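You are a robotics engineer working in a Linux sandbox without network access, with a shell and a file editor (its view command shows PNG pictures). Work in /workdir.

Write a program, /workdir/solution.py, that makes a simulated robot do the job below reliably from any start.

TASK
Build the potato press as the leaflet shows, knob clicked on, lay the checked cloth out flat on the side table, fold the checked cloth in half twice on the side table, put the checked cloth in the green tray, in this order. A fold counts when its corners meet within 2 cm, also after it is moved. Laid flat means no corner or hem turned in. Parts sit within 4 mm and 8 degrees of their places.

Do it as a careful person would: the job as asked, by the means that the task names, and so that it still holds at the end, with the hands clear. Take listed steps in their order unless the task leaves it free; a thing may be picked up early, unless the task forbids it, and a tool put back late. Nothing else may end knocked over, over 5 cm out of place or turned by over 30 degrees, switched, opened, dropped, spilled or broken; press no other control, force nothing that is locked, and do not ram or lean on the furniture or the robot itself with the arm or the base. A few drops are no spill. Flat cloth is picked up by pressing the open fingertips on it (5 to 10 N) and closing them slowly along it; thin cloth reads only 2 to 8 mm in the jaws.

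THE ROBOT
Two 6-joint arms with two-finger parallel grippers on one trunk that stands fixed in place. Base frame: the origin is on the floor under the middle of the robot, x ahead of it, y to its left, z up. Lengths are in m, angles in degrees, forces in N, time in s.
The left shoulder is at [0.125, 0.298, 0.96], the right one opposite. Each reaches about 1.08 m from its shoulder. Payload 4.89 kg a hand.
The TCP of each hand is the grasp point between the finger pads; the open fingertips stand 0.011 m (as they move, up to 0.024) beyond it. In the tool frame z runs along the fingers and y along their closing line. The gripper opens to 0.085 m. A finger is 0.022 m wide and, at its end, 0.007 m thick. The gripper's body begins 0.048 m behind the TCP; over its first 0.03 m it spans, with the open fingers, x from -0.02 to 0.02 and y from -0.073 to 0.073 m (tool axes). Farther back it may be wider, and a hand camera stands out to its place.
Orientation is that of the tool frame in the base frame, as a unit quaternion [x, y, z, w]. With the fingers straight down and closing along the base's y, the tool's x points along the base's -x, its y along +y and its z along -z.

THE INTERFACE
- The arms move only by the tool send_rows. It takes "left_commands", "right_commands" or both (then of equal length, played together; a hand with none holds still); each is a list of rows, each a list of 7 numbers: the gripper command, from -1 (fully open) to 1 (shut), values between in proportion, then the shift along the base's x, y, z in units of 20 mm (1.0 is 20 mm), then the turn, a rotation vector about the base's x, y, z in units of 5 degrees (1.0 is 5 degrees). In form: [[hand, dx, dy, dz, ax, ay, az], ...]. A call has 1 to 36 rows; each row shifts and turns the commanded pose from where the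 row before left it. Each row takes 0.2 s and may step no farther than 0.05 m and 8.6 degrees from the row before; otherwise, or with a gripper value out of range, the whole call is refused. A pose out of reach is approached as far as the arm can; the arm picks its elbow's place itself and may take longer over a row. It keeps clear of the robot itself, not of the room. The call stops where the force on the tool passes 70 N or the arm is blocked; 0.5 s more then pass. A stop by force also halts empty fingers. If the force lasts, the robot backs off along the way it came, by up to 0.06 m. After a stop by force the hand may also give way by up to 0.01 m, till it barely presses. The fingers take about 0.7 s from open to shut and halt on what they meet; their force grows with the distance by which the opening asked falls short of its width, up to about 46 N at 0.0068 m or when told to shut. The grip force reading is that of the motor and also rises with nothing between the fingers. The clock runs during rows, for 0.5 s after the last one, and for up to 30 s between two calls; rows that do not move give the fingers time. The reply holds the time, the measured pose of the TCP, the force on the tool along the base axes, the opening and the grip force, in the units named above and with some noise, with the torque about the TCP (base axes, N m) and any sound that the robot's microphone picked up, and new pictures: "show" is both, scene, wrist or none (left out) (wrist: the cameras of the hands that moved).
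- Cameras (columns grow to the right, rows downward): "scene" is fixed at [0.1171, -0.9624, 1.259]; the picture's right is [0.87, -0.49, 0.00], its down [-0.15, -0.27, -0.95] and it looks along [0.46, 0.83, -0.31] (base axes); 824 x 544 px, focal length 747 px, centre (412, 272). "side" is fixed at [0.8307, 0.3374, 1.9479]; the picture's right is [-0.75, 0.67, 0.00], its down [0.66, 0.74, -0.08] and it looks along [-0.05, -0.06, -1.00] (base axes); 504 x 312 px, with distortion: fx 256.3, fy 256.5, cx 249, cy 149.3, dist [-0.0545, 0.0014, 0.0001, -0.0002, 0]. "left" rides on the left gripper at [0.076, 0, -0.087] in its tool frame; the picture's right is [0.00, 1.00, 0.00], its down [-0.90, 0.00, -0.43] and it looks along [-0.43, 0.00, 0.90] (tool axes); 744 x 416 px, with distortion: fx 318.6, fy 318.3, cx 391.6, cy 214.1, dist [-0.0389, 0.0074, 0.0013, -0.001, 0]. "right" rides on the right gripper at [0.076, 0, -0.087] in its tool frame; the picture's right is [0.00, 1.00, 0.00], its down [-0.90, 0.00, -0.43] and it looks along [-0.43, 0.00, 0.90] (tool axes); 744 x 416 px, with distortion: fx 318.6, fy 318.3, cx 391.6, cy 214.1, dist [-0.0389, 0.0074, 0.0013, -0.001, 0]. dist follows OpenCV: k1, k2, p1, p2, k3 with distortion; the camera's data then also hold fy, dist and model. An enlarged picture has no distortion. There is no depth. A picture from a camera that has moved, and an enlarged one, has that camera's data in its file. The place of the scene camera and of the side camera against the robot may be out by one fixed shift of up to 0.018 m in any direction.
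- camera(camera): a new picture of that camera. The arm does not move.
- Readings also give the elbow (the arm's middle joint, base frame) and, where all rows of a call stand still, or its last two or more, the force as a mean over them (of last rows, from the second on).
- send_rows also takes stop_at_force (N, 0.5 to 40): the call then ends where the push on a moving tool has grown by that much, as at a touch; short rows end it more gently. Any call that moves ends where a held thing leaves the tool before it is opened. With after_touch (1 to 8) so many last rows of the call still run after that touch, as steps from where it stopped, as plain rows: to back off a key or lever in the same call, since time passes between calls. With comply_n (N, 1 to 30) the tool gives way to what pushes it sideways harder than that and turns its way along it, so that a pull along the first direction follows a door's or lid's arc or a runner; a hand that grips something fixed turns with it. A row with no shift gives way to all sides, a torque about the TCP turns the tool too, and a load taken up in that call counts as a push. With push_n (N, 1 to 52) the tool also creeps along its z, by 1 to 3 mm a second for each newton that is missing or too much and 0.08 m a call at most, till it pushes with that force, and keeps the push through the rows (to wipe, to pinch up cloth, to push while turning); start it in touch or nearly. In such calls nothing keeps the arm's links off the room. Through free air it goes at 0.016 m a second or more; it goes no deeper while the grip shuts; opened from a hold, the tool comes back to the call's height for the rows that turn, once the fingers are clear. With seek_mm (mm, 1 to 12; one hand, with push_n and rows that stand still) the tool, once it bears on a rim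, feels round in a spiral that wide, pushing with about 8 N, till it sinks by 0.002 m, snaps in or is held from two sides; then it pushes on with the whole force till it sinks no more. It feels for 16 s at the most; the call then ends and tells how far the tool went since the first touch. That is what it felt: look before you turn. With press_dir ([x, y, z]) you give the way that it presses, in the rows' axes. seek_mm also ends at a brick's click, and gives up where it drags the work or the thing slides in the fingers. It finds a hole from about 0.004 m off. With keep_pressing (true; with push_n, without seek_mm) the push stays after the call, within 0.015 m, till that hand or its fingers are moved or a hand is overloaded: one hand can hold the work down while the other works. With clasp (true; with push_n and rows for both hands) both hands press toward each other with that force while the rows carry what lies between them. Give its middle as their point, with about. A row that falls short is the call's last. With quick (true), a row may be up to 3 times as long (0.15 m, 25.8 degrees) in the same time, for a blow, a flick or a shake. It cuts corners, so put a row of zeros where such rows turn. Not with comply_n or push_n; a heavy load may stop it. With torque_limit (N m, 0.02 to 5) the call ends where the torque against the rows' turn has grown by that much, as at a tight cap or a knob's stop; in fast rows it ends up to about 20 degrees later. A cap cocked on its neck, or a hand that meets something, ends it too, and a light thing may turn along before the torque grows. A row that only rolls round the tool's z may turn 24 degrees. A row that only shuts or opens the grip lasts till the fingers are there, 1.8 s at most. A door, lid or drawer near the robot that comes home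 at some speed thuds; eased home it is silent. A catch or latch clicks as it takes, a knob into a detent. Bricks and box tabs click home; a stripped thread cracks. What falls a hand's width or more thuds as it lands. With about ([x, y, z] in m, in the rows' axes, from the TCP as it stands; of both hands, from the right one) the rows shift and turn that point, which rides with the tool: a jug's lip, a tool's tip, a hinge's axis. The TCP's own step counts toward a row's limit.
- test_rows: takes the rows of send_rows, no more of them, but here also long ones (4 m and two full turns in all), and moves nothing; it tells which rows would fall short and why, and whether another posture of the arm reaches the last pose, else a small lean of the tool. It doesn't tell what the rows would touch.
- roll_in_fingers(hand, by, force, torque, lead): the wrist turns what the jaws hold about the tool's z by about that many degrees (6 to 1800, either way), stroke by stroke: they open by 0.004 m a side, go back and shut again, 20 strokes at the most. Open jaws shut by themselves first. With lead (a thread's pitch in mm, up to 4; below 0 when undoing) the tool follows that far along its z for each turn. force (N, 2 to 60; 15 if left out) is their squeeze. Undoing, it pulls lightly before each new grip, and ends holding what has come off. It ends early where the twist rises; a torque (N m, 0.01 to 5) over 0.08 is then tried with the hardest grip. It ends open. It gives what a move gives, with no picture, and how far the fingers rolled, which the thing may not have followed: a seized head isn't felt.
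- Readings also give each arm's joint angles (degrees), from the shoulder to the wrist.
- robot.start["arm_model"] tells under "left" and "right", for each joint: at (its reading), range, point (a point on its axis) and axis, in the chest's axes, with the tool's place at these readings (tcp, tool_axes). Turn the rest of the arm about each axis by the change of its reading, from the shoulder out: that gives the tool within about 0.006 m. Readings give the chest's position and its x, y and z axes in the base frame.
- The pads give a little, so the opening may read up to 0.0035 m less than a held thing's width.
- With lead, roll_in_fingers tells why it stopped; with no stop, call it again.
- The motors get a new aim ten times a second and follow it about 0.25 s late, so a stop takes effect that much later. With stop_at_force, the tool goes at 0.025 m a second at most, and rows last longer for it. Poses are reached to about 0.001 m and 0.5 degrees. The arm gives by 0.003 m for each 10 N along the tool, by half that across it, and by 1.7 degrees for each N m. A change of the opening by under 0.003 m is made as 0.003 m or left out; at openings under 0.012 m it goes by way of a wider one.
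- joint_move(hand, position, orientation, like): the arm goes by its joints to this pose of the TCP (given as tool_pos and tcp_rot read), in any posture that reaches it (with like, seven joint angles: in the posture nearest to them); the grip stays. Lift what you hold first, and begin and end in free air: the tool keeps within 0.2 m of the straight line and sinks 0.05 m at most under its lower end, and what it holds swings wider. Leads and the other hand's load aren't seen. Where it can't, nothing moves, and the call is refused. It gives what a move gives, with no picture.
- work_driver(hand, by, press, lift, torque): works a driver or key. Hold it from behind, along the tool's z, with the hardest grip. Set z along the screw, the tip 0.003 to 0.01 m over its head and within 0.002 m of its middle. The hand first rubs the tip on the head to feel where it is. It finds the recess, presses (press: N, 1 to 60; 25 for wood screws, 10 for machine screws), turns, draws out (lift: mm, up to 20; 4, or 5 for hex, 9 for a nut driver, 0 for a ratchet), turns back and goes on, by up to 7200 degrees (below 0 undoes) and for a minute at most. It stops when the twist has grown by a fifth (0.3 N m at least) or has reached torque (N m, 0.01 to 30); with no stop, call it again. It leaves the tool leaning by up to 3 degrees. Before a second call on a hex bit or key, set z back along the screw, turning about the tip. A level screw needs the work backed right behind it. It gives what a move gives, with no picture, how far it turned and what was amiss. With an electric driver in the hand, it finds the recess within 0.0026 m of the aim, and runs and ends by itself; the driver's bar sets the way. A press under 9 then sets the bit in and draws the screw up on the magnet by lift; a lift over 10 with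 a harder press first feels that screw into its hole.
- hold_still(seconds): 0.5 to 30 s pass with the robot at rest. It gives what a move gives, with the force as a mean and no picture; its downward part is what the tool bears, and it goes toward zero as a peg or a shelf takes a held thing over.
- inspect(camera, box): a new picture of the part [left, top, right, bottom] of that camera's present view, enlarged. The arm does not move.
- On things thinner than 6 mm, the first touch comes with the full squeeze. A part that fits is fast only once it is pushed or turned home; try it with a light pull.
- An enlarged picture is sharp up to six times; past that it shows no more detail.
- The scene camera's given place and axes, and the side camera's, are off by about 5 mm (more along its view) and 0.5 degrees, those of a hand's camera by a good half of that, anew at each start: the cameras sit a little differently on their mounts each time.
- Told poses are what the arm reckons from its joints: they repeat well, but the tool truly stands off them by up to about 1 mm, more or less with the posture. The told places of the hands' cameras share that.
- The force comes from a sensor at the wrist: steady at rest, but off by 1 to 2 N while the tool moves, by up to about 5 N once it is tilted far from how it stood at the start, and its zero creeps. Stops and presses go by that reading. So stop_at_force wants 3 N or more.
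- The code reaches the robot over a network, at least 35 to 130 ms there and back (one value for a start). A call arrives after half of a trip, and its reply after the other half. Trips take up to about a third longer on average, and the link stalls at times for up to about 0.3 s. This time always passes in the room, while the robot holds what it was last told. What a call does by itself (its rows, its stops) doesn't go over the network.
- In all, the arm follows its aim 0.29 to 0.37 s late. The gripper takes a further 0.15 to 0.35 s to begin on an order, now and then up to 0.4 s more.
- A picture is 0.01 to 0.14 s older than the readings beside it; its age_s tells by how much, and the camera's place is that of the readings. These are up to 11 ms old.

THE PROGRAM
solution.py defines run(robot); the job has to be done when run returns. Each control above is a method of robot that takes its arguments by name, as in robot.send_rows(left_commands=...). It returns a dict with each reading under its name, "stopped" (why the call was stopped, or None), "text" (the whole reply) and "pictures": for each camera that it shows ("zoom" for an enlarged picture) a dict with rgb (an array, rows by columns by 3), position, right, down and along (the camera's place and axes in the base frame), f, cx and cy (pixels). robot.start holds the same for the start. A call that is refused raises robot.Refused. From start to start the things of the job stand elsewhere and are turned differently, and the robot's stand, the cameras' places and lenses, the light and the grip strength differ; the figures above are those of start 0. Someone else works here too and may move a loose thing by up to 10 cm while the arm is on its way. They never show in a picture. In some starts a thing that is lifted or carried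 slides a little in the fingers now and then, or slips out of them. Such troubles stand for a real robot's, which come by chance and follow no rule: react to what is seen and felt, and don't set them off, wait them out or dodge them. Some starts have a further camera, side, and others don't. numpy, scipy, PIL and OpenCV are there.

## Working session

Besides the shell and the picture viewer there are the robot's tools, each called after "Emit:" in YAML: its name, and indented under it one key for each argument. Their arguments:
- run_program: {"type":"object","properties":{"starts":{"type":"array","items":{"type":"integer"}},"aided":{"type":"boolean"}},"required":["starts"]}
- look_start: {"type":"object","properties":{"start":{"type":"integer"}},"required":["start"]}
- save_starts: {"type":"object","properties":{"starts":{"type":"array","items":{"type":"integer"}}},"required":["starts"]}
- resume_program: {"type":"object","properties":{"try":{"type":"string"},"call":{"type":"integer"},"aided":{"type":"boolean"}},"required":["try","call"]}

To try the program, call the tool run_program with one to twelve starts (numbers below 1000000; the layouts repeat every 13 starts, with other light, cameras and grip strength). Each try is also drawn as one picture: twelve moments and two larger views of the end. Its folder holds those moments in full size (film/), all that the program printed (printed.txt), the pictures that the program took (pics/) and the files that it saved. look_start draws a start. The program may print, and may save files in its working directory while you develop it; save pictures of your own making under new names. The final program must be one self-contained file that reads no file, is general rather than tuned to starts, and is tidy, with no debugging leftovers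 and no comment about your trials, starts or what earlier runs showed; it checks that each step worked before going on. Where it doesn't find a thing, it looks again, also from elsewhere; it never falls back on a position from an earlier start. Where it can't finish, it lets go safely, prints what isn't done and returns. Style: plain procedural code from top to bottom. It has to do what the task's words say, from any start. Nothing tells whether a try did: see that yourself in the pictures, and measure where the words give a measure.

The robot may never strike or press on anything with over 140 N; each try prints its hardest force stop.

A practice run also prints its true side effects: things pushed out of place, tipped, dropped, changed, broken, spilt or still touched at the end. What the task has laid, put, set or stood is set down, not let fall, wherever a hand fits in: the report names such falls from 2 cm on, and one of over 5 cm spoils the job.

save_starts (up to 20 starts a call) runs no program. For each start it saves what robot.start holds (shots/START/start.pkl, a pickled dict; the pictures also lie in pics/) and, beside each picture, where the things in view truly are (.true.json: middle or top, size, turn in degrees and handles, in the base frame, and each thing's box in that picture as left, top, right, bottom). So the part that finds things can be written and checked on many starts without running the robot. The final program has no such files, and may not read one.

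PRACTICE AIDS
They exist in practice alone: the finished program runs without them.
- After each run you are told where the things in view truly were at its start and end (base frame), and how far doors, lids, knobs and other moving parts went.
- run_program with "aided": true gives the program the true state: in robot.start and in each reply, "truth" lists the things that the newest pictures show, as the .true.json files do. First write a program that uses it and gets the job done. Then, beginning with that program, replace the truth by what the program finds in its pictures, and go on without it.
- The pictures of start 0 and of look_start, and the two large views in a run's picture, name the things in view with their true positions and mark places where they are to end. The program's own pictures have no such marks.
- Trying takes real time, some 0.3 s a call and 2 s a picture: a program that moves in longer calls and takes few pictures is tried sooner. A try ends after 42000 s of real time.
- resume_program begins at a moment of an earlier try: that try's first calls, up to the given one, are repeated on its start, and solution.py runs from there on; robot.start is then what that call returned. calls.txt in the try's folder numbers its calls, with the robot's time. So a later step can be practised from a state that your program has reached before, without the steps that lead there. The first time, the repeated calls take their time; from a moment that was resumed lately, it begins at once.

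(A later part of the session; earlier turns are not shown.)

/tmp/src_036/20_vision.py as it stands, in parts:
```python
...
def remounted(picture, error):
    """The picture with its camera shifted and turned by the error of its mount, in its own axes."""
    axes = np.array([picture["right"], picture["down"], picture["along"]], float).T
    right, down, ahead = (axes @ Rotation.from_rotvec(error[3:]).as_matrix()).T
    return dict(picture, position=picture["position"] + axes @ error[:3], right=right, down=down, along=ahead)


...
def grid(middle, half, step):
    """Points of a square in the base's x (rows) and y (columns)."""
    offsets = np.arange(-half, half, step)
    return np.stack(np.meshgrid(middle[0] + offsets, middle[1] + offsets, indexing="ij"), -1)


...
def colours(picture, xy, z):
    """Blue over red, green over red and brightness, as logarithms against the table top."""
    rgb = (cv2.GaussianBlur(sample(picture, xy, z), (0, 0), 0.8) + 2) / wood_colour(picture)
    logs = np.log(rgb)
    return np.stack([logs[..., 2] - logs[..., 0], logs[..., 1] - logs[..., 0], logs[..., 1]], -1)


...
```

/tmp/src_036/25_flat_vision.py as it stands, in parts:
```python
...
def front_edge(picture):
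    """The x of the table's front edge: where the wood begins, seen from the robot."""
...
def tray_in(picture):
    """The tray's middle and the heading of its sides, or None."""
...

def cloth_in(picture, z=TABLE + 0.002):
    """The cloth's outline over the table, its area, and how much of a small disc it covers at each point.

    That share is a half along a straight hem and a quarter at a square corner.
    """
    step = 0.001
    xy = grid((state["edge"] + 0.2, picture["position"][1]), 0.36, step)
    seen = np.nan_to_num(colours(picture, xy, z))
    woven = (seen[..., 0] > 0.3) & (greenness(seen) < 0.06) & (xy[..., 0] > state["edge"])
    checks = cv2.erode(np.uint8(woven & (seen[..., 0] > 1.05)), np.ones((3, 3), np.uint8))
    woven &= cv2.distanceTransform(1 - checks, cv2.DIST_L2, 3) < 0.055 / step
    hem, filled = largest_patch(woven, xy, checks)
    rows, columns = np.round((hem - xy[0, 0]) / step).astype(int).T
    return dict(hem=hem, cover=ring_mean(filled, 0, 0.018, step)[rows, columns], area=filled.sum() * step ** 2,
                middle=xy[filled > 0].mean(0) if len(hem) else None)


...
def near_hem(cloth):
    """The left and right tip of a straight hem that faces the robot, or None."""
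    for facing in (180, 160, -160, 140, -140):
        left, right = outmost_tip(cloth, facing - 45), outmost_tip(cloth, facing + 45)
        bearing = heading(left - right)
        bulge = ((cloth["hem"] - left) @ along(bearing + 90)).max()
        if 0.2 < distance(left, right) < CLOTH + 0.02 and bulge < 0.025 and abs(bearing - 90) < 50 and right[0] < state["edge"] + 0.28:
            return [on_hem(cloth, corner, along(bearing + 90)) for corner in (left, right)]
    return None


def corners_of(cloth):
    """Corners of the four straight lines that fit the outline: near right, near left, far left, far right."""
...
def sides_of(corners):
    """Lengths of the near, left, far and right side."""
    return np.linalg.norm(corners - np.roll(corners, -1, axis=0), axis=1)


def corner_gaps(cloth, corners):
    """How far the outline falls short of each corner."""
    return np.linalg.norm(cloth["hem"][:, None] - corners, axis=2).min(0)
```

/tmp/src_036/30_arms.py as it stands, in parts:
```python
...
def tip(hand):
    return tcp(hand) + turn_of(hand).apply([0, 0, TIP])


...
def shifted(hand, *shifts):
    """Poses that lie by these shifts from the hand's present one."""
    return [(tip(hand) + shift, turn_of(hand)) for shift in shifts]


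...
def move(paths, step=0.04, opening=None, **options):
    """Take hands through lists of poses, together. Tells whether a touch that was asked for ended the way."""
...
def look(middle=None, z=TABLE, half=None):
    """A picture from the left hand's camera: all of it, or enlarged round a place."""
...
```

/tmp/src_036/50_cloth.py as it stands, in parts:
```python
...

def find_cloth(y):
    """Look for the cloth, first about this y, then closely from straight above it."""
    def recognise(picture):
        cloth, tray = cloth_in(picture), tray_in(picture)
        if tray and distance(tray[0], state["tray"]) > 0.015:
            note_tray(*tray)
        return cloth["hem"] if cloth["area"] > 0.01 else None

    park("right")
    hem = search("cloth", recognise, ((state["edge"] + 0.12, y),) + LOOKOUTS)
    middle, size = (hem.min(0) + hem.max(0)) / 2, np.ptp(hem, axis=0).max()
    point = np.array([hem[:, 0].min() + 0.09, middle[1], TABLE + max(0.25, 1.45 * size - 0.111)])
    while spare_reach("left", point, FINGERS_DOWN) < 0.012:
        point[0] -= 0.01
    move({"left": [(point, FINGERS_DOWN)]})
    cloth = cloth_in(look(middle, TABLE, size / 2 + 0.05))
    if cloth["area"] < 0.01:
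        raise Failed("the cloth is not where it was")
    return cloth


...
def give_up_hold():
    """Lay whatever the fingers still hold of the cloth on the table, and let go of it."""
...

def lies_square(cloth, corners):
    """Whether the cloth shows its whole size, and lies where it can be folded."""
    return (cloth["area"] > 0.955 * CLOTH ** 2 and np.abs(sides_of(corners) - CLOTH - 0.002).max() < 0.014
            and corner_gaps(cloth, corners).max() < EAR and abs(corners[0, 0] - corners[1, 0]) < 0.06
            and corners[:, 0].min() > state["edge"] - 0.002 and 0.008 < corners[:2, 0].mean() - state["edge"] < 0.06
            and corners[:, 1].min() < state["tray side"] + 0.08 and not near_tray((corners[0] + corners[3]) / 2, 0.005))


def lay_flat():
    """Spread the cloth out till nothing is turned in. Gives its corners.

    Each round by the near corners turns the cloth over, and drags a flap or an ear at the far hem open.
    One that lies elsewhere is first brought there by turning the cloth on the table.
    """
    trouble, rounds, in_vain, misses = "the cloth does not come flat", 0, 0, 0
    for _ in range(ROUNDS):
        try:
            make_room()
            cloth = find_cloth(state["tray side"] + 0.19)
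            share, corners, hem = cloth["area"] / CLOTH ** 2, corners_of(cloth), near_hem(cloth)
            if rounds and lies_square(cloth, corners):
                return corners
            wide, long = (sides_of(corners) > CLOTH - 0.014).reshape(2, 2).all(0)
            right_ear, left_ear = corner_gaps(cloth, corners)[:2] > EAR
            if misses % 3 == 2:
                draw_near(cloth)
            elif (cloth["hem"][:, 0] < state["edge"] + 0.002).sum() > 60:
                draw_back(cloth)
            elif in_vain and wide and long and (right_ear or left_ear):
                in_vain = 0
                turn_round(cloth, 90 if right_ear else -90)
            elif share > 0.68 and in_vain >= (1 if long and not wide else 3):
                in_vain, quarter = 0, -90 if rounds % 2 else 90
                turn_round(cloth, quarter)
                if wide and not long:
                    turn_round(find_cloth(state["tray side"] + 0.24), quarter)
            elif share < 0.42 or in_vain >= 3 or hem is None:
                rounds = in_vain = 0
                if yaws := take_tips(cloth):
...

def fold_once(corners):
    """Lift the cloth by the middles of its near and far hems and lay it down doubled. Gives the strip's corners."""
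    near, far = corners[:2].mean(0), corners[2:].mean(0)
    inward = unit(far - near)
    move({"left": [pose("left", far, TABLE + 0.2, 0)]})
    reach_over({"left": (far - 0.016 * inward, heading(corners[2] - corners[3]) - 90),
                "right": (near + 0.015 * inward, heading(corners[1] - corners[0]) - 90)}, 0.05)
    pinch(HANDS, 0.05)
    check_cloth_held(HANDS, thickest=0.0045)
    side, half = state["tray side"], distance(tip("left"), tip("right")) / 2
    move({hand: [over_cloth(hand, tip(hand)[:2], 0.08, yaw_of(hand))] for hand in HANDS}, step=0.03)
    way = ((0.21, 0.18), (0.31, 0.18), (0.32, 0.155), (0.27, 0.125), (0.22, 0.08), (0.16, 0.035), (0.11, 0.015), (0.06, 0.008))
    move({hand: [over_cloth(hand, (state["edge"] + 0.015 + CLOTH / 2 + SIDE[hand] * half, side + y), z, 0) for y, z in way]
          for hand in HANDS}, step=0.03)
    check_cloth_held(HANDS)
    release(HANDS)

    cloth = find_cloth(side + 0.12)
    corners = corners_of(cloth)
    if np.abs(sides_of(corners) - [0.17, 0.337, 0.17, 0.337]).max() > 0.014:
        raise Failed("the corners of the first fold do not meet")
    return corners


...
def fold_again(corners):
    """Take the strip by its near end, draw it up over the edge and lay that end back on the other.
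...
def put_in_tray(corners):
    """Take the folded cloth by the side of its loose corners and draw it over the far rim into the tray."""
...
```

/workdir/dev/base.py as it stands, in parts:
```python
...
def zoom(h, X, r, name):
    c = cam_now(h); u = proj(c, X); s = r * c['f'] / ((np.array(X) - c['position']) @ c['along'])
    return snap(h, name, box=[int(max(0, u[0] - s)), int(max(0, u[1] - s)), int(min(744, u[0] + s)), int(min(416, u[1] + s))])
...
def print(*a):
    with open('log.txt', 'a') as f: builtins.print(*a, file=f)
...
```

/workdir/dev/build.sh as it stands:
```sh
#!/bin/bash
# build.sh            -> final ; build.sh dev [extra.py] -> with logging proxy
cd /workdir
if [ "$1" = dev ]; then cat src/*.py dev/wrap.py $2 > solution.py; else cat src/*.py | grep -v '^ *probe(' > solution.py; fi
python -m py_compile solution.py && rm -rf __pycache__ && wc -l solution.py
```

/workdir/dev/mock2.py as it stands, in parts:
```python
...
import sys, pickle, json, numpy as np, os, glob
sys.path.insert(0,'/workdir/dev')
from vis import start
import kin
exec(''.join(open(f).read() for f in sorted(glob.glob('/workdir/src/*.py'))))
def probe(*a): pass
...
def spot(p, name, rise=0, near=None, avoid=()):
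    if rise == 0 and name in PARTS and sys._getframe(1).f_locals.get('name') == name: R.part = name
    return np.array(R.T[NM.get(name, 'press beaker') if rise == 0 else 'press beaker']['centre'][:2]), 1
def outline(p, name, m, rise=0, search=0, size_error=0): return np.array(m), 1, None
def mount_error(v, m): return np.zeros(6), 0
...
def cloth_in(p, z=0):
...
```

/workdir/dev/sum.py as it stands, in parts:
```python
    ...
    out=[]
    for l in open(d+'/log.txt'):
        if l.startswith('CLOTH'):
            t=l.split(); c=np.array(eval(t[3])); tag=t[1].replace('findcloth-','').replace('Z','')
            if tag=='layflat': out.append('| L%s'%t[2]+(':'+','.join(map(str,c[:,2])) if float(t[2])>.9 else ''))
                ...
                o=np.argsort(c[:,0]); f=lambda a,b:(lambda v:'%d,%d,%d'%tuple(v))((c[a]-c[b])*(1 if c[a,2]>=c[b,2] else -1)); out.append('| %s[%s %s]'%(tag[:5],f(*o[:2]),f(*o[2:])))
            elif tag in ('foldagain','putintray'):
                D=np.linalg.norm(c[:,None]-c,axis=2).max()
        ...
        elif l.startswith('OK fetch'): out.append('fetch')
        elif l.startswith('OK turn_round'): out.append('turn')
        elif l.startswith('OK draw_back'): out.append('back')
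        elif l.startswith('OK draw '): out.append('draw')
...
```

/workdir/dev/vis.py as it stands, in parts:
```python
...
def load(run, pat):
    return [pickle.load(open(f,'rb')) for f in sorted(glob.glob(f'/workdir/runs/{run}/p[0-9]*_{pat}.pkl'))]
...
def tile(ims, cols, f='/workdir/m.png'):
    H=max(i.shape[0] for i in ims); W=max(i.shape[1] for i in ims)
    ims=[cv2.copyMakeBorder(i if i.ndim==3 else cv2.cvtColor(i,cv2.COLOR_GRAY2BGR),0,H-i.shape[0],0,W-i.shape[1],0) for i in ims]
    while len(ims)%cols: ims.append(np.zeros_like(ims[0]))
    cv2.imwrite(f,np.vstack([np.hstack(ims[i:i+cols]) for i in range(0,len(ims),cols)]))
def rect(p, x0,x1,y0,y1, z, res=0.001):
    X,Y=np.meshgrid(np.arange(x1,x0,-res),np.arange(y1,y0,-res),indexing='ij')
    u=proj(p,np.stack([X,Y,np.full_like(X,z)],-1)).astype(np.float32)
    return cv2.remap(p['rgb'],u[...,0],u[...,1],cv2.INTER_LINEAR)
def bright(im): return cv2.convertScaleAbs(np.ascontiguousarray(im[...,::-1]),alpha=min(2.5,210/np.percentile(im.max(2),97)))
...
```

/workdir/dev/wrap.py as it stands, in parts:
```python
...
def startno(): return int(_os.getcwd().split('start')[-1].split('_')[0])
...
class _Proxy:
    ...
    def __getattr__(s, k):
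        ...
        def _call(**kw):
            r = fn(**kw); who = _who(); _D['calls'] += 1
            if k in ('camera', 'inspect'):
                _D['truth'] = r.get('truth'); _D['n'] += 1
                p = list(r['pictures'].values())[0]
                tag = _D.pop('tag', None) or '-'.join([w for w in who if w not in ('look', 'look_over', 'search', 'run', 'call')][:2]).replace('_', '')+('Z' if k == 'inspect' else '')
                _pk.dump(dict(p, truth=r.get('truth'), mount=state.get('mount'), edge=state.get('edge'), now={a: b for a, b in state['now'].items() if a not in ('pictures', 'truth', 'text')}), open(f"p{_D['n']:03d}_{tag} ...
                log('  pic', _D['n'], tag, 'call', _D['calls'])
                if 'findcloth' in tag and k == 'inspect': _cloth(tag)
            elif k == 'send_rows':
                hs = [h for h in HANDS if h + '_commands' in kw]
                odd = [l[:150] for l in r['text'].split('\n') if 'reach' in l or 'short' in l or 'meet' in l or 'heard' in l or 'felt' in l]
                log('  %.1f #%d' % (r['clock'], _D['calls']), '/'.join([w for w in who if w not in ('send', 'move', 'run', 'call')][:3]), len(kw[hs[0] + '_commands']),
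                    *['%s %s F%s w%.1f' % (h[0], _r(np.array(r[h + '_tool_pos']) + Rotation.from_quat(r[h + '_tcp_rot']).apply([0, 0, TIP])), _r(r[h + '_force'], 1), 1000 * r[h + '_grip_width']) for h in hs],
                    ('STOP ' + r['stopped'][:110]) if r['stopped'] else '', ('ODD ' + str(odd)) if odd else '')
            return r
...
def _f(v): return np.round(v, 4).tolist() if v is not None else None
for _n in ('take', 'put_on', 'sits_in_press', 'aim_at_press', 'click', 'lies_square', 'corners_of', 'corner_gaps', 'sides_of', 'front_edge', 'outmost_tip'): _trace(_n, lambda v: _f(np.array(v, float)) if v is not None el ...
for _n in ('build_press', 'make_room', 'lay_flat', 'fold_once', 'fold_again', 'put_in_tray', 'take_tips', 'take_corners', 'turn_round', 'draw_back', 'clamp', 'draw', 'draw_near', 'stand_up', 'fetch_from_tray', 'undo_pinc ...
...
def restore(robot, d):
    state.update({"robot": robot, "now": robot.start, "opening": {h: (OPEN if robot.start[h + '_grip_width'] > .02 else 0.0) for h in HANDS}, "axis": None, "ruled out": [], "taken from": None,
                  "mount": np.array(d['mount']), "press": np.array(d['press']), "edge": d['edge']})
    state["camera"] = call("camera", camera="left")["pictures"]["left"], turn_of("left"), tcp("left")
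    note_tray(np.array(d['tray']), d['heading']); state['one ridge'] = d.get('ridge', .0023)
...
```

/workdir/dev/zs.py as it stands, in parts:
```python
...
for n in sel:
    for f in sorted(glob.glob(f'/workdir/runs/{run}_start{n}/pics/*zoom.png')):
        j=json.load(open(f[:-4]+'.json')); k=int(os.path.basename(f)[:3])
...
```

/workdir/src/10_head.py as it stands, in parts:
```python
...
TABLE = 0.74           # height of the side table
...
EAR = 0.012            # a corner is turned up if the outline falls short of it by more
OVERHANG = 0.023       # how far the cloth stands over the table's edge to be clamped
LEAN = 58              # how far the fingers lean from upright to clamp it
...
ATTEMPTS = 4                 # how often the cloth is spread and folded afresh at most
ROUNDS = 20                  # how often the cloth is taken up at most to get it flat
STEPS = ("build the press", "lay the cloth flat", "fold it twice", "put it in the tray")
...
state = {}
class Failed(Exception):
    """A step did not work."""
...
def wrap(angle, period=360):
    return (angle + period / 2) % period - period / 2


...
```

View /workdir/m.png

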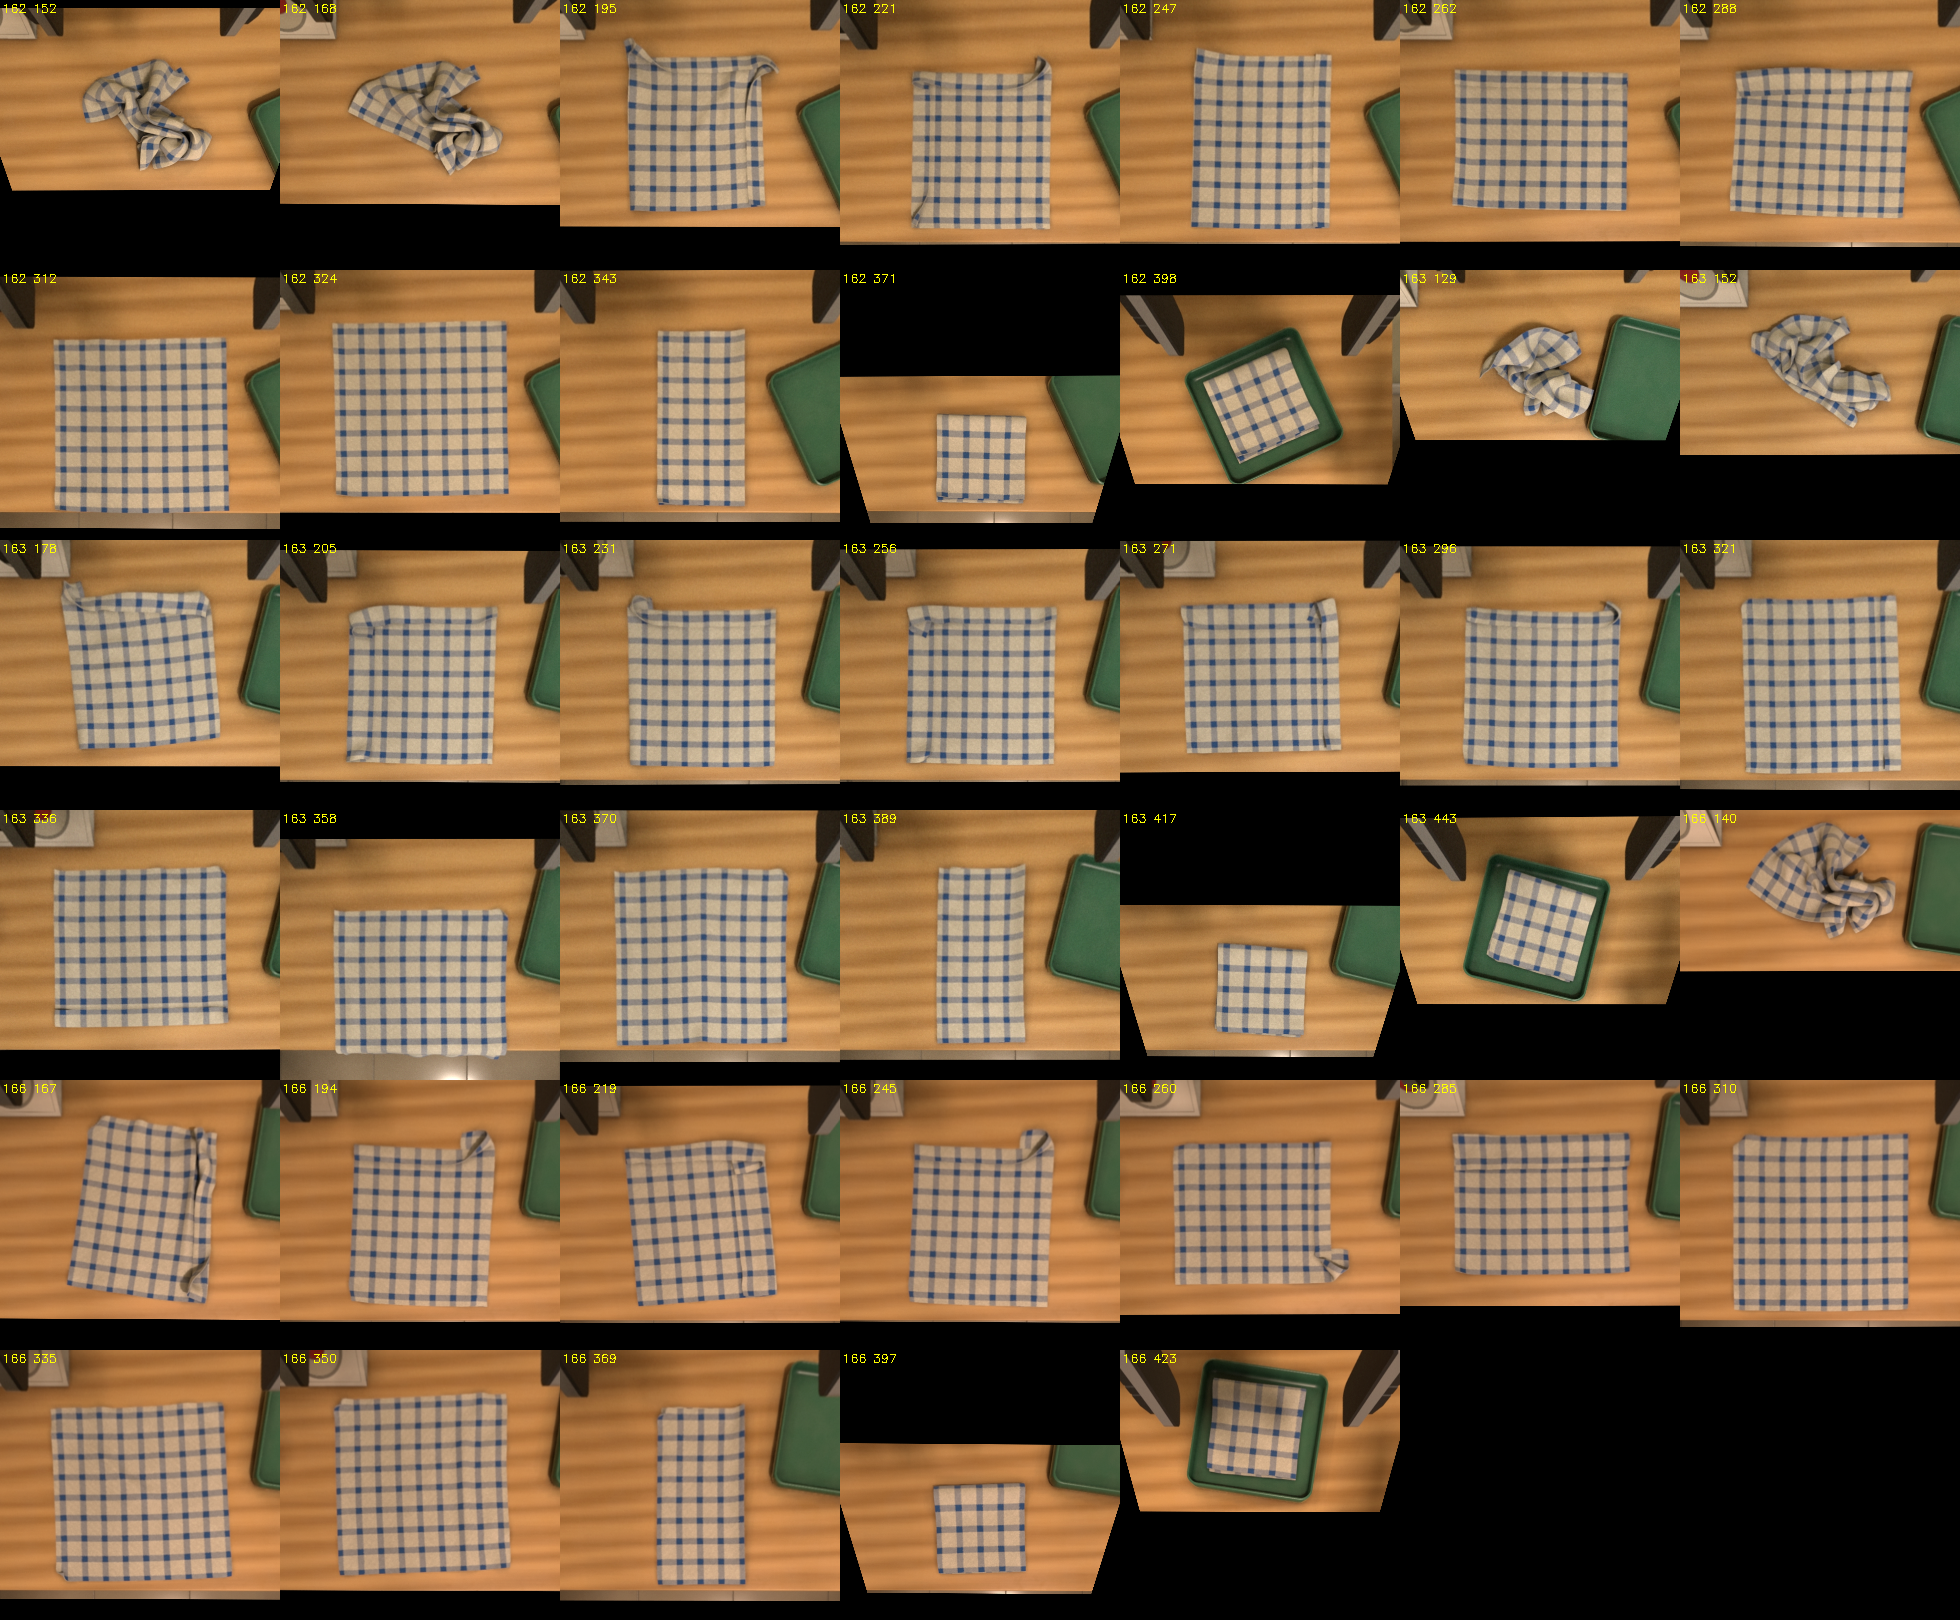

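```bash
cd /workdir && cat > dev/ears.py <<'E'
"""ears.py RUN starts: corners of the last four cloth pictures"""
import sys; sys.path.insert(0,'/workdir/dev'); sys.path.insert(0,'/workdir')
from vis import *
exec(''.join(open(f).read() for f in sorted(glob.glob('/workdir/src/*.py'))))
state['edge']=0.5935
def ld(f):
    j=json.load(open(f[:-4]+'.json')); p=dict(j,rgb=cv2.imread(f)[...,::-1].copy())
    return {q:(np.array(v) if isinstance(v,list) else v) for q,v in p.items()}
run=sys.argv[1]; show=sys.argv[3].split(',') if len(sys.argv)>3 else []
ims=[]
for n in sys.argv[2].split(','):
    fs=sorted(glob.glob(f'/workdir/runs/{run}_start{n}/pics/*zoom.png'))[-4:]
    out=[]
    for i,f in enumerate(fs):
        p=ld(f); c=cloth_in(p); k=corners_of(c); g=corner_gaps(c,k)
        out.append('%s g%s s%s'%(os.path.basename(f)[:3],(g*1000).round().astype(int).tolist(),(sides_of(k)*1000).round().astype(int).tolist() if i else ''))
        if n in show:
            for q in (k[[1,2,3,0]] if i==0 else k[[1,2]] if i==1 else k[[1]]):
                im=bright(rect(p,q[0]-.05,q[0]+.05,q[1]-.05,q[1]+.05,0.742,0.1/240)); cv2.putText(im,f'{n} {i}',(2,12),0,.4,(0,255,255),1); ims.append(im)
    print(n,' | '.join(out).replace(', ',','))
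if ims: tile(ims,8)
E
python dev/ears.py 036 156,157,158,159,160,161,162,163,164,165,166,167 162,163,166,164; rm -rf __pycache__
```

```text
156 315 g[5,2,6,3] s | 335 g[1,1,9,1] s[171,345,171,342] | 363 g[0,5,1,2] s[170,177,176,173] | 389 g[5,8,5,0] s[178,190,177,178]
157 200 g[5,7,3,3] s | 220 g[1,4,2,2] s[170,337,170,342] | 249 g[1,1,2,1] s[169,169,173,170] | 276 g[2,2,3,1] s[171,175,174,174]
158 266 g[3,3,4,1] s | 285 g[1,1,11,1] s[170,345,169,339] | 313 g[1,3,1,1] s[171,175,173,173] | 340 g[2,8,1,1] s[174,188,174,175]
159 200 g[5,7,1,2] s | 220 g[1,4,2,2] s[167,338,167,339] | 249 g[3,2,1,2] s[168,167,170,168] | 276 g[1,4,0,3] s[171,174,175,172]
160 261 g[4,3,6,1] s | 280 g[1,2,6,0] s[169,343,171,340] | 308 g[0,5,1,2] s[172,176,173,173] | 335 g[2,11,2,1] s[173,185,177,182]
161 182 g[3,7,1,2] s | 203 g[1,4,2,4] s[170,339,170,344] | 232 g[4,1,1,1] s[172,171,172,170] | 259 g[3,1,0,1] s[173,177,174,175]
162 324 g[2,5,0,3] s | 343 g[2,3,1,1] s[170,334,168,340] | 371 g[2,1,1,2] s[169,169,171,169] | 398 g[4,1,2,3] s[172,172,173,171]
163 370 g[1,1,1,8] s | 389 g[0,3,2,3] s[169,339,166,336] | 417 g[5,4,2,2] s[170,172,170,169] | 443 g[3,6,1,1] s[174,178,174,172]
164 183 g[4,9,1,3] s | 204 g[1,5,1,1] s[169,337,170,340] | 233 g[1,1,1,1] s[168,169,172,168] | 260 g[3,1,1,2] s[172,175,178,174]
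165 258 g[5,4,7,1] s | 277 g[2,1,9,1] s[165,335,167,333] | 305 g[0,7,1,2] s[165,171,167,167] | 332 g[1,10,1,1] s[167,180,171,169]
166 350 g[4,4,10,3] s | 369 g[0,4,9,0] s[171,343,168,340] | 397 g[1,2,1,1] s[168,170,175,172] | 423 g[0,5,1,1] s[172,182,179,178]
167 199 g[3,8,2,5] s | 219 g[1,4,3,3] s[172,339,168,343] | 248 g[1,3,1,2] s[171,174,173,169] | 275 g[2,5,0,3] s[172,179,179,176]
```

View /workdir/m.png

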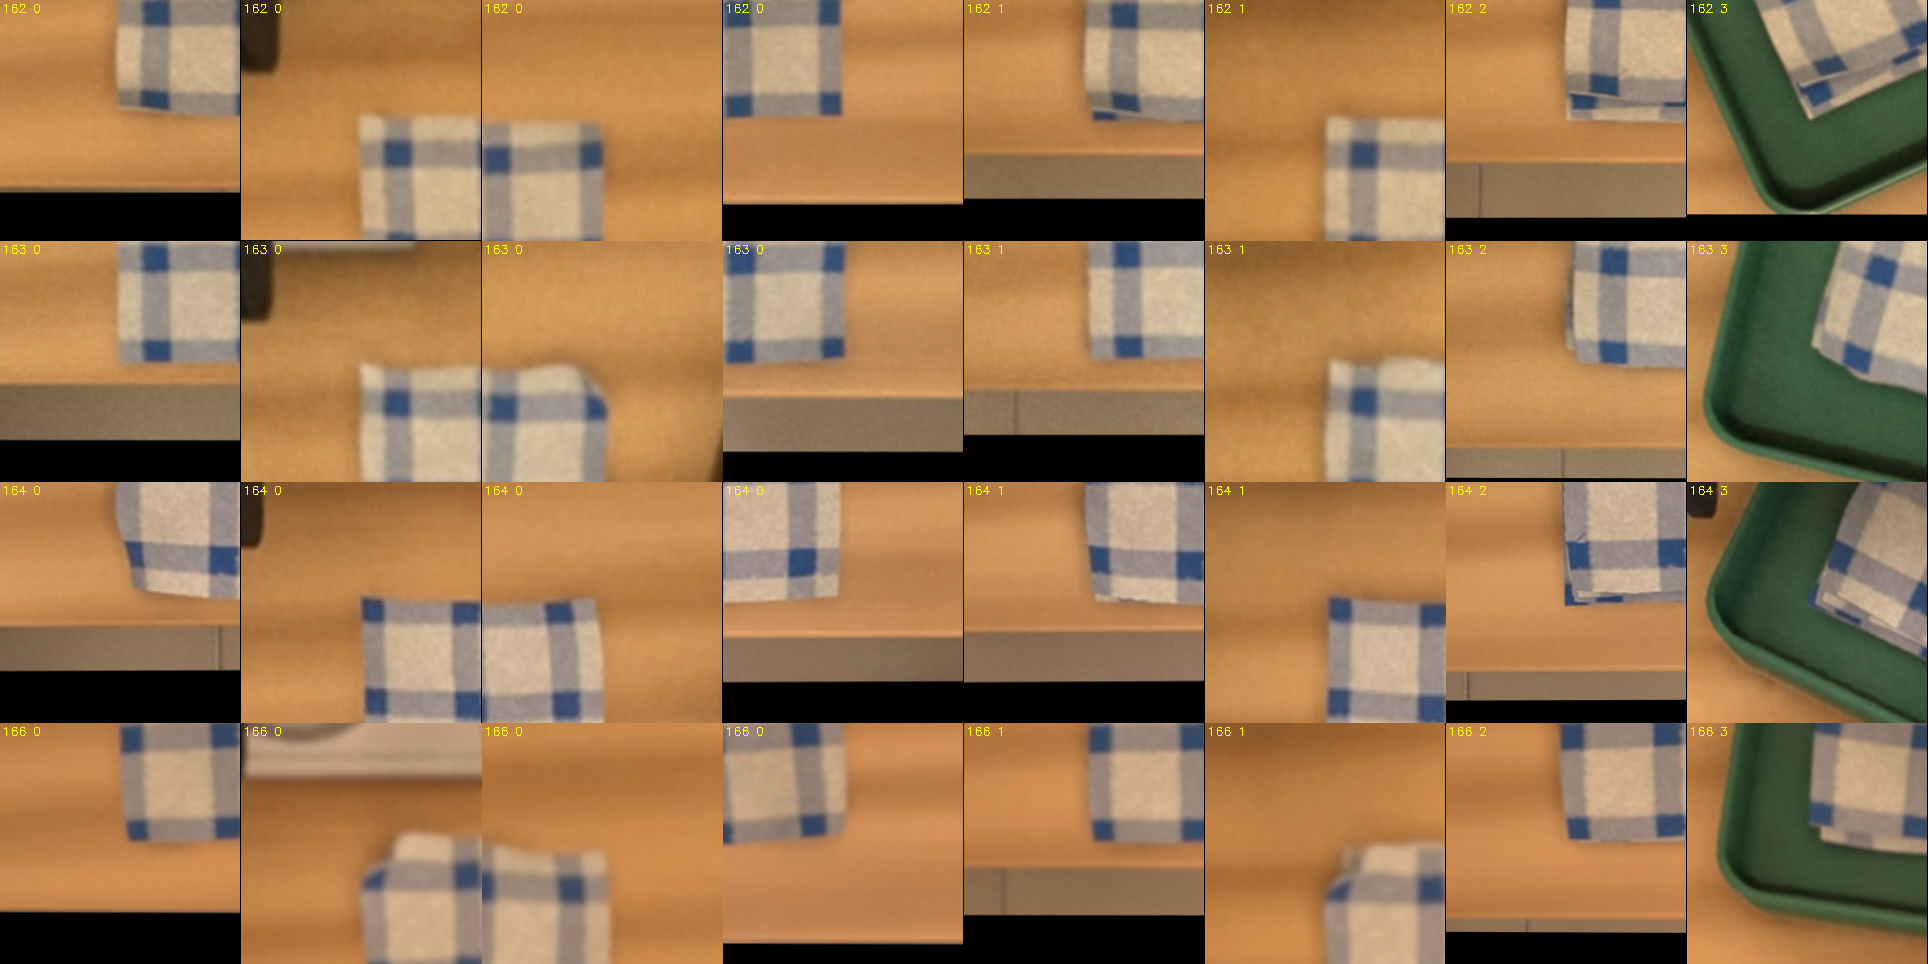

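```bash
cd /workdir && cat > dev/hts.py <<'E'
"""hts.py RUN: corner heights (near right, near left, far left, far right) per look"""
import sys,glob,numpy as np
for d in sorted(sum([glob.glob(f'/workdir/runs/{r}_*') for r in sys.argv[1:]],[])):
    out=[]
    for l in open(d+'/log.txt'):
        if l.startswith('CLOTH') and 'findcloth' in l:
            t=l.split(); c=np.array(eval(t[3])); tag=t[1].replace('findcloth-','').replace('Z','')
            if tag=='layflat':
                m=c[:,:2]-c[:,:2].mean(0); o=[np.argmax(m@v) for v in ([-1,-1],[-1,1],[1,1],[1,-1])]
                out.append('L%.2f'%float(t[2])+(':'+','.join(map(str,c[o,2])) if float(t[2])>.85 else ''))
            elif tag in('foldagain','putintray'): out.append('%s=%d z%s'%(tag[:4],np.linalg.norm(c[:,None]-c,axis=2).max(),','.join(map(str,np.sort(c[:,2])))))
        elif l.startswith('OK turn_round'): out.append('T')
        elif l.startswith('OK draw_back'): out.append('B')
    print(d.split('start')[-1],' '.join(out))
E
python dev/hts.py 029 028 | cut -c1-230
```

```text
118 L0.32 L0.77 L0.91:1,10,3,1 T L0.70
119 L0.29 L0.99:1,1,19,1
120 L0.29 L0.84 L1.00:4,1,4,4 fold=11 z1,4,4,9 puti=8 z5,8,8,12
121 L0.31 L0.65 L0.91:7,1,2,1 T L0.62 L0.51
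122 L0.28 L0.86:1,1,2,13 L1.00:1,2,4,8 fold=12 z1,3,5,8 puti=11 z5,8,10,12
123 L0.27 L0.33 L0.65 L0.76 T L0.58 L0.78 L0.99:1,2,5,1 fold=10 z1,2,6,8 puti=11 z5,7,11,14
124 L0.18 L0.26 L0.39 L0.46 L0.76 L1.00:1,1,1,5 fold=15 z1,4,4,9 puti=19 z5,7,8,13
125 L0.30 L0.98:1,1,2,4 L1.00:1,1,2,4
126 L0.31 L0.73 L0.86:1,1,4,1 T L0.56 L0.38 L0.60 L0.76 T L0.58 L0.62 L0.59
127 L0.35 L0.71 L0.84 T L0.57 L0.42 L0.69 L0.98:1,18,18,5 L0.99:1,1,11,7
128 
129 L0.19 L0.22 L0.27 L0.82 L1.00:2,9,6,6 L1.00:1,1,5,5 fold=12 z1,7,8,10 puti=14 z5,12,12,14
131 L0.32 L0.85 L1.00:1,11,4,5 fold=14 z1,3,5,11 puti=14 z5,8,9,15
132 L0.29 L0.83 L1.00:1,1,5,4 fold=9 z1,3,4,4 puti=9 z5,8,8,9
133 L0.29 L0.87:1,1,9,15 L1.00:1,1,5,4 fold=11 z1,4,5,7 puti=11 z5,8,9,11
134 L0.31 L0.54 L0.74 T L0.73 L0.64 L1.00:3,1,1,7 fold=5 z2,2,4,6 puti=7 z6,6,8,9
135 L0.28 L0.84 L1.00:3,3,4,7 fold=11 z1,3,4,6 puti=13 z5,7,8,12
136 L0.27 L0.33 L0.69 L0.86:1,1,3,1 T L0.86:1,1,1,3 L0.83 L1.00:3,1,1,4 fold=12 z1,3,4,5 puti=14 z5,7,7,10
137 L0.18 L0.25 L0.72 L1.00:7,1,4,2 fold=7 z1,3,4,5 puti=10 z7,8,9,11
138 L0.30 L0.97:1,1,2,4 L1.00:1,1,2,4 fold=13 z1,3,5,5 puti=13 z5,8,9,9
139 L0.31 L0.63 L0.79 T L0.80 L0.78 L0.92:4,1,21,3 T L0.90:3,4,1,21 T L0.91:22,3,4,1 L0.87:-51,-47,4,1 B L1.00:-15,4,4,1 L1.00:6,1,1,20 fold=7 z3,5,6,8 puti=9 z5,9,10,12
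140 L0.35 L0.88:1,1,2,7 L1.00:1,1,5,4 fold=6 z1,4,4,6 puti=7 z5,8,8,10
141 L0.30 L0.41 L0.81 L1.00:1,4,1,3 fold=8 z1,3,4,6 puti=11 z5,7,8,12
142 L0.19 L0.22 L0.24 L0.26 L0.45 L0.99:3,24,6,2 L0.87:1,1,24,20 T L0.88:1,18,18,1 L0.89:2,1,1,1 T L0.89:1,2,1,1 L1.00:1,7,1,1 fold=16 z1,2,13,15 puti=15 z5,6,16,18
```

```bash
cd /workdir && cat dev/res.py dev/x_res.py | cut -c1-200 | head -50; for s in 162 163 166; do echo $s; grep -n inspect runs/036_start$s/calls.txt | tail -6 | tr '\n' ';'; echo; ls runs/036_start$s/pics | grep png | head -12 | tr '\n' ' '; echo; done; grep -n -A14 "def iron" dev/e10.py | cut -c1-190
```

```text
"""res.py RUN START CALL -> dict for restore()"""
import sys,re,pickle,glob
run,st,call=sys.argv[1],sys.argv[2],int(sys.argv[3]); d=f'/workdir/runs/{run}_start{st}'
out={}; last=None
for l in open(d+'/log.txt'):
    m=re.search(r'#(\d+) |call (\d+)$',l.strip())
    if m and int(m.group(1) or m.group(2))>call: break
    if l.startswith('  pic'): pic=l.split()[1]; tag=l.split()[2]
    if l.startswith('OK outline') and 'findbuiltpress' in tag: out['press']=eval(l.split('] ',1)[1])[0]
    if l.startswith('OK tray_in') and '(' in l: out['tray'],out['heading']=eval(l.split('] ',1)[1])
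p=pickle.load(open(glob.glob(d+'/p%03d_*'%int(pic))[0],'rb')); out['mount']=[round(float(x),5) for x in p['mount']]; out['edge']=round(p['edge'],4)
print(f'{st}: {out},')
SAVED = {
95: {'tray': [0.8882, -0.0595], 'heading': 83.3, 'press': [0.7825, 0.6432], 'mount': [-0.00065, 5e-05, -0.00165, 0.00578, -0.00029, -0.00473], 'edge': 0.5939},
}
PROBES = dict(f2top=(), slid=('left',), f2drawn=('left',), f2laid=('left',), clamp1=('left',), carry=('left',), intray=('left',))
def experiment(robot):
    restore(robot, SAVED[startno()])
    try:
        put_in_tray(fold_again(corners_of(find_cloth(state["tray side"] + 0.12))))
    except Failed as e:
        print(e); give_up_hold(); find_cloth(0.2)
162
247:247 439.2 s inspect;270:270 485.2 s inspect;281:281 500.6 s inspect;299:299 537.9 s inspect;325:325 592.9 s inspect;350:350 641.8 s inspect;
000_left.png 000_right.png 000_scene.png 000_side.png 001_left.png 005_left.png 007_zoom.png 009_zoom.png 012_zoom.png 014_zoom.png 016_left.png 019_left.png 
163
292:292 581.8 s inspect;313:313 623.1 s inspect;324:324 639.2 s inspect;342:342 678.2 s inspect;368:368 732.4 s inspect;393:393 785.3 s inspect;
000_left.png 000_right.png 000_scene.png 000_side.png 001_left.png 004_left.png 007_zoom.png 009_zoom.png 012_zoom.png 014_zoom.png 016_left.png 019_left.png 
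166
267:267 492.4 s inspect;290:290 540.3 s inspect;304:304 568.5 s inspect;322:322 609.1 s inspect;348:348 662.9 s inspect;373:373 712.5 s inspect;
000_left.png 000_right.png 000_scene.png 000_side.png 001_left.png 004_left.png 007_zoom.png 009_zoom.png 012_zoom.png 014_zoom.png 016_left.png 019_left.png 
58:def iron(mode):
59-    c, near, far = square(); v = unit(c[near[0]] - c[near[1]]); u = np.array([v[1], -v[0]]); m = c[near].mean(0)
60-    C = {h: m + 0.33 * u + SG[h] * 0.165 * v for h in HANDS}; D = {h: unit(u + SG[h] * v) for h in HANDS}
61-    way = ((-0.06, 0.06), (-0.05, 0.012), (-0.03, 0.008), (-0.018, 0.004), (-0.008, 0.0025))
62-    Yw = {h: head(D[h]) - 90 * SG[h] for h in HANDS}
63-    play({h: [atr(h, [*(C[h] + s * D[h]), Z + z + 0.002], Yw[h], 1.0) for s, z in way] for h in HANDS}, step=0.05)
64-    if mode == 2:
65-        note(S['robot'].send_rows(**{h + '_commands': [[1.0, 0, 0, 0, 0, 0, 0]] * 8 for h in HANDS}, push_n=5, press_dir=[0, 0, -1]))
66-    print('iron', tip('left'), tip('right'), force('left'), force('right')); snap('left', 'iron'); ct('iron')
67-    play({h: [atr(h, tip(h) + [0, 0, z], Yw[h]) for z in (0.02, 0.08)] for h in HANDS}, step=0.05)
68-def tested(path):
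69-    rows = {}
70-    for h in path:
71-        cur = (pos(h), rot(h)); rows[h + '_commands'] = []
72-        for w in path[h]:
```

```bash
cd /workdir && grep -n "cloth_in(" src/*.py | cut -c1-140 && python - <<'E'
p='src/25_flat_vision.py'
s=open(p).read()
s=s.replace('''def cloth_in(picture, z=TABLE + 0.002):
    """The cloth's outline over the table, its area, and how much of a small disc it covers at each point.
''','''def cloth_in(picture, y):
    """The outline of the cloth about this y, its area, and how much of a small disc it covers at each point.
''').replace('''grid((state["edge"] + 0.2, picture["position"][1]), 0.36, step)
    seen = np.nan_to_num(colours(picture, xy, z))''','''grid((state["edge"] + 0.2, y), 0.36, step)
    seen = np.nan_to_num(colours(picture, xy, TABLE + 0.002))''')
open(p,'w').write(s)

p='src/50_cloth.py'
s=open(p).read()
s=s.replace('cloth, tray = cloth_in(picture), tray_in(picture)','cloth, tray = cloth_in(picture, picture["position"][1]), tray_in(picture)')
s=s.replace('''def find_cloth(y):''','''def look_at_cloth(middle, half):
    cloth = cloth_in(look(middle, TABLE, half), middle[1])
    if cloth["area"] < 0.01:
        raise Failed("the cloth is not where it was")
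    return cloth


def find_cloth(y):''')
s=s.replace('''    cloth = cloth_in(look(middle, TABLE, size / 2 + 0.05))
    if cloth["area"] < 0.01:
        raise Failed("the cloth is not where it was")
    return cloth
''','''    return look_at_cloth(middle, size / 2 + 0.05)


def corner_heights(cloth, corners):
    """How far the corners of the cloth just found stand up, from how they shift when seen from farther left."""
    aside, depth = 0.25, tip("left")[2] + 0.111 - TABLE
    move({"left": shifted("left", [0.02, aside, 0])})
    other = look_at_cloth(cloth["middle"], 0.27)
    hems = cloth["hem"], other["hem"] + cloth["middle"] - other["middle"]
    apart = np.linalg.norm(hems[0][:, None] - hems[1], axis=2)
    points, shifts = np.vstack(hems), np.append(apart.min(1), apart.min(0))
    return np.array([shifts[np.linalg.norm(points - corner, axis=1) < 0.04].max(initial=0) for corner in corners]) * depth / aside
''')
a=s.index('def lies_square('); b=s.index('def fold_once(')
old=s[a:b]
new=old.replace('''            and corner_gaps(cloth, corners).max() < EAR and abs(''','''            and abs(''')
new=new.replace('''            if rounds and lies_square(cloth, corners):
                return corners
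''','''            ears = corner_gaps(cloth, corners) > EAR
            if rounds and lies_square(cloth, corners) and not ears.any():
                ears, allowed, in_vain = corner_heights(cloth, corners) > allowed, allowed + 0.002, 1
                if not ears.any():
                    return corners
''').replace('''            right_ear, left_ear = corner_gaps(cloth, corners)[:2] > EAR
''','').replace('(right_ear or left_ear)','ears[:2].any()').replace('90 if right_ear else -90','90 if ears[0] else -90')
new=new.replace('''trouble, rounds, in_vain, misses = "the cloth does not come flat", 0, 0, 0''','''trouble, allowed = "the cloth does not come flat", RAISED
    rounds = in_vain = misses = 0''')
s=s[:a]+new+s[b:]
open(p,'w').write(s)
p='src/10_head.py'
s=open(p).read()
s=s.replace('''OVERHANG =''','''RAISED = 0.011         # or if it stands higher than this
OVERHANG =''',1).replace('ROUNDS = 20 ','ROUNDS = 24 ')
open(p,'w').write(s)
p='dev/wrap.py'
s=open(p).read()
s=s.replace("'lies_square', 'corners_of',","'lies_square', 'corner_heights', 'corners_of',").replace("'look', 'look_over', 'search'","'look', 'look_over', 'look_at_cloth', 'search'")
open(p,'w').write(s)
p='dev/ears.py'
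s=open(p).read()
s=s.replace("cloth_in(p)","cloth_in(p,p['position'][1])")
open(p,'w').write(s)
E
cat > dev/res2.py <<'E'
"""res2.py RUN START: mount and edge of an unaided run, from its pictures"""
import sys; sys.path.insert(0,'/workdir/dev')
from vis import *
exec(''.join(open(f).read() for f in sorted(glob.glob('/workdir/src/*.py'))))
def ld(f):
    j=json.load(open(f[:-4]+'.json')); p=dict(j,rgb=cv2.imread(f)[...,::-1].copy())
    return {q:(np.array(v) if isinstance(v,list) else v) for q,v in p.items()}
for n in sys.argv[2].split(','):
    d=f'/workdir/runs/{sys.argv[1]}_start{n}/pics/'
    zs=sorted(glob.glob(d+'*zoom.png'))[:4]; ls=sorted(glob.glob(d+'*left.png'))
    middle,_=spot(ld([f for f in ls if f<zs[0]][-1]),'lid'); views=[]
    for f in zs:
        p=ld(f); middle,share,px=outline(p,'lid',middle,search=.016,size_error=.005); views.append((p,px))
    e,m=mount_error(views,middle)
    print(n,dict(mount=[round(float(x),5) for x in e],edge=round(front_edge(remounted(ld([f for f in ls if f>zs[-1]][0]),e)),4)),round(m,5))
E
python dev/res2.py 036 162,163,166; sed -n '/^def lies_square/,/^def fold_once/p' src/50_cloth.py
```

```text
src/25_flat_vision.py:41:def cloth_in(picture, z=TABLE + 0.002):
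src/50_cloth.py:22:        cloth, tray = cloth_in(picture), tray_in(picture)
src/50_cloth.py:34:    cloth = cloth_in(look(middle, TABLE, size / 2 + 0.05))
162 {'mount': [0.00059, 0.00039, -0.0034, -0.00109, 0.00112, -0.00319], 'edge': 0.591} 0.0001
163 {'mount': [0.00171, 0.00097, -0.00298, 0.0047, 0.00202, -0.00147], 'edge': 0.5926} 0.00012
166 {'mount': [0.00137, 0.00018, -0.00013, 0.00338, 0.0027, -0.00228], 'edge': 0.5944} 0.00011
def lies_square(cloth, corners):
    """Whether the cloth shows its whole size, and lies where it can be folded."""
    return (cloth["area"] > 0.955 * CLOTH ** 2 and np.abs(sides_of(corners) - CLOTH - 0.002).max() < 0.014
            and abs(corners[0, 0] - corners[1, 0]) < 0.06
            and corners[:, 0].min() > state["edge"] - 0.002 and 0.008 < corners[:2, 0].mean() - state["edge"] < 0.06
            and corners[:, 1].min() < state["tray side"] + 0.08 and not near_tray((corners[0] + corners[3]) / 2, 0.005))


def lay_flat():
    """Spread the cloth out till nothing is turned in. Gives its corners.

    Each round by the near corners turns the cloth over, and drags a flap or an ear at the far hem open.
    One that lies elsewhere is first brought there by turning the cloth on the table.
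    """
    trouble, allowed = "the cloth does not come flat", RAISED
    rounds = in_vain = misses = 0
    for _ in range(ROUNDS):
        try:
            make_room()
            cloth = find_cloth(state["tray side"] + 0.19)
            share, corners, hem = cloth["area"] / CLOTH ** 2, corners_of(cloth), near_hem(cloth)
            ears = corner_gaps(cloth, corners) > EAR
            if rounds and lies_square(cloth, corners) and not ears.any():
                ears, allowed, in_vain = corner_heights(cloth, corners) > allowed, allowed + 0.002, 1
                if not ears.any():
                    return corners
            wide, long = (sides_of(corners) > CLOTH - 0.014).reshape(2, 2).all(0)
            if misses % 3 == 2:
                draw_near(cloth)
            elif (cloth["hem"][:, 0] < state["edge"] + 0.002).sum() > 60:
                draw_back(cloth)
            elif in_vain and wide and long and ears[:2].any():
                in_vain = 0
                turn_round(cloth, 90 if ears[0] else -90)
            elif share > 0.68 and in_vain >= (1 if long and not wide else 3):
                in_vain, quarter = 0, -90 if rounds % 2 else 90
                turn_round(cloth, quarter)
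                if wide and not long:
                    turn_round(find_cloth(state["tray side"] + 0.24), quarter)
            elif share < 0.42 or in_vain >= 3 or hem is None:
                rounds = in_vain = 0
                if yaws := take_tips(cloth):
                    spread(yaws)
            else:
                in_vain += 1
                spread(take_corners(*hem))
                rounds += 1
            misses = 0
        except Failed as reason:
            trouble, misses = reason, misses + 1
            give_up_hold()
    raise Failed(trouble)


def fold_once(corners):
```

```bash
cd /workdir && python - <<'E'
p='src/50_cloth.py'
s=open(p).read()
s=s.replace('''                ears, allowed, in_vain = corner_heights(cloth, corners) > allowed, allowed + 0.002, 1
                if not ears.any():
                    return corners
''','''                ears = corner_heights(cloth, corners) > allowed
                if not ears.any():
                    return corners
                allowed, in_vain = allowed + 0.002, min(in_vain, 1)
''')
open(p,'w').write(s)
E
cat > dev/x_ear.py <<'E'


SAVED = {
162: {'mount': [0.00059, 0.00039, -0.0034, -0.00109, 0.00112, -0.00319], 'edge': 0.591, 'press': [0.781, 0.609], 'tray': [0.792, -0.116], 'heading': 25},
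163: {'mount': [0.00171, 0.00097, -0.00298, 0.0047, 0.00202, -0.00147], 'edge': 0.5926, 'press': [0.832, 0.644], 'tray': [0.824, -0.068], 'heading': 77},
166: {'mount': [0.00137, 0.00018, -0.00013, 0.00338, 0.0027, -0.00228], 'edge': 0.5944, 'press': [0.859, 0.618], 'tray': [0.891, -0.086], 'heading': 81},
}
PROBES = dict(slid=(), f2top=(), carry=('left',), intray=('left',))
def experiment(robot):
    restore(robot, SAVED[startno()])
    try:
        put_in_tray(fold_again(fold_once(lay_flat())))
    except Failed as e:
        print(e); give_up_hold(); find_cloth(0.2)
E
dev/build.sh dev dev/x_ear.py && sed -i 's/    rounds = in_vain = misses = 0/    rounds = in_vain = 1; misses = 0/' solution.py && sed -n '/^def cloth_in/,/^def hem_from/p' dev/mock2.py | head -3; grep -n "cloth_in\|find_cloth" dev/mock2.py | cut -c1-150
```

```text
1395 solution.py
def cloth_in(p, z=0):
    f = sys._getframe(1); who = []
    while f: who.append(f.f_code.co_name); f = f.f_back
58:def cloth_in(p, z=0):
```

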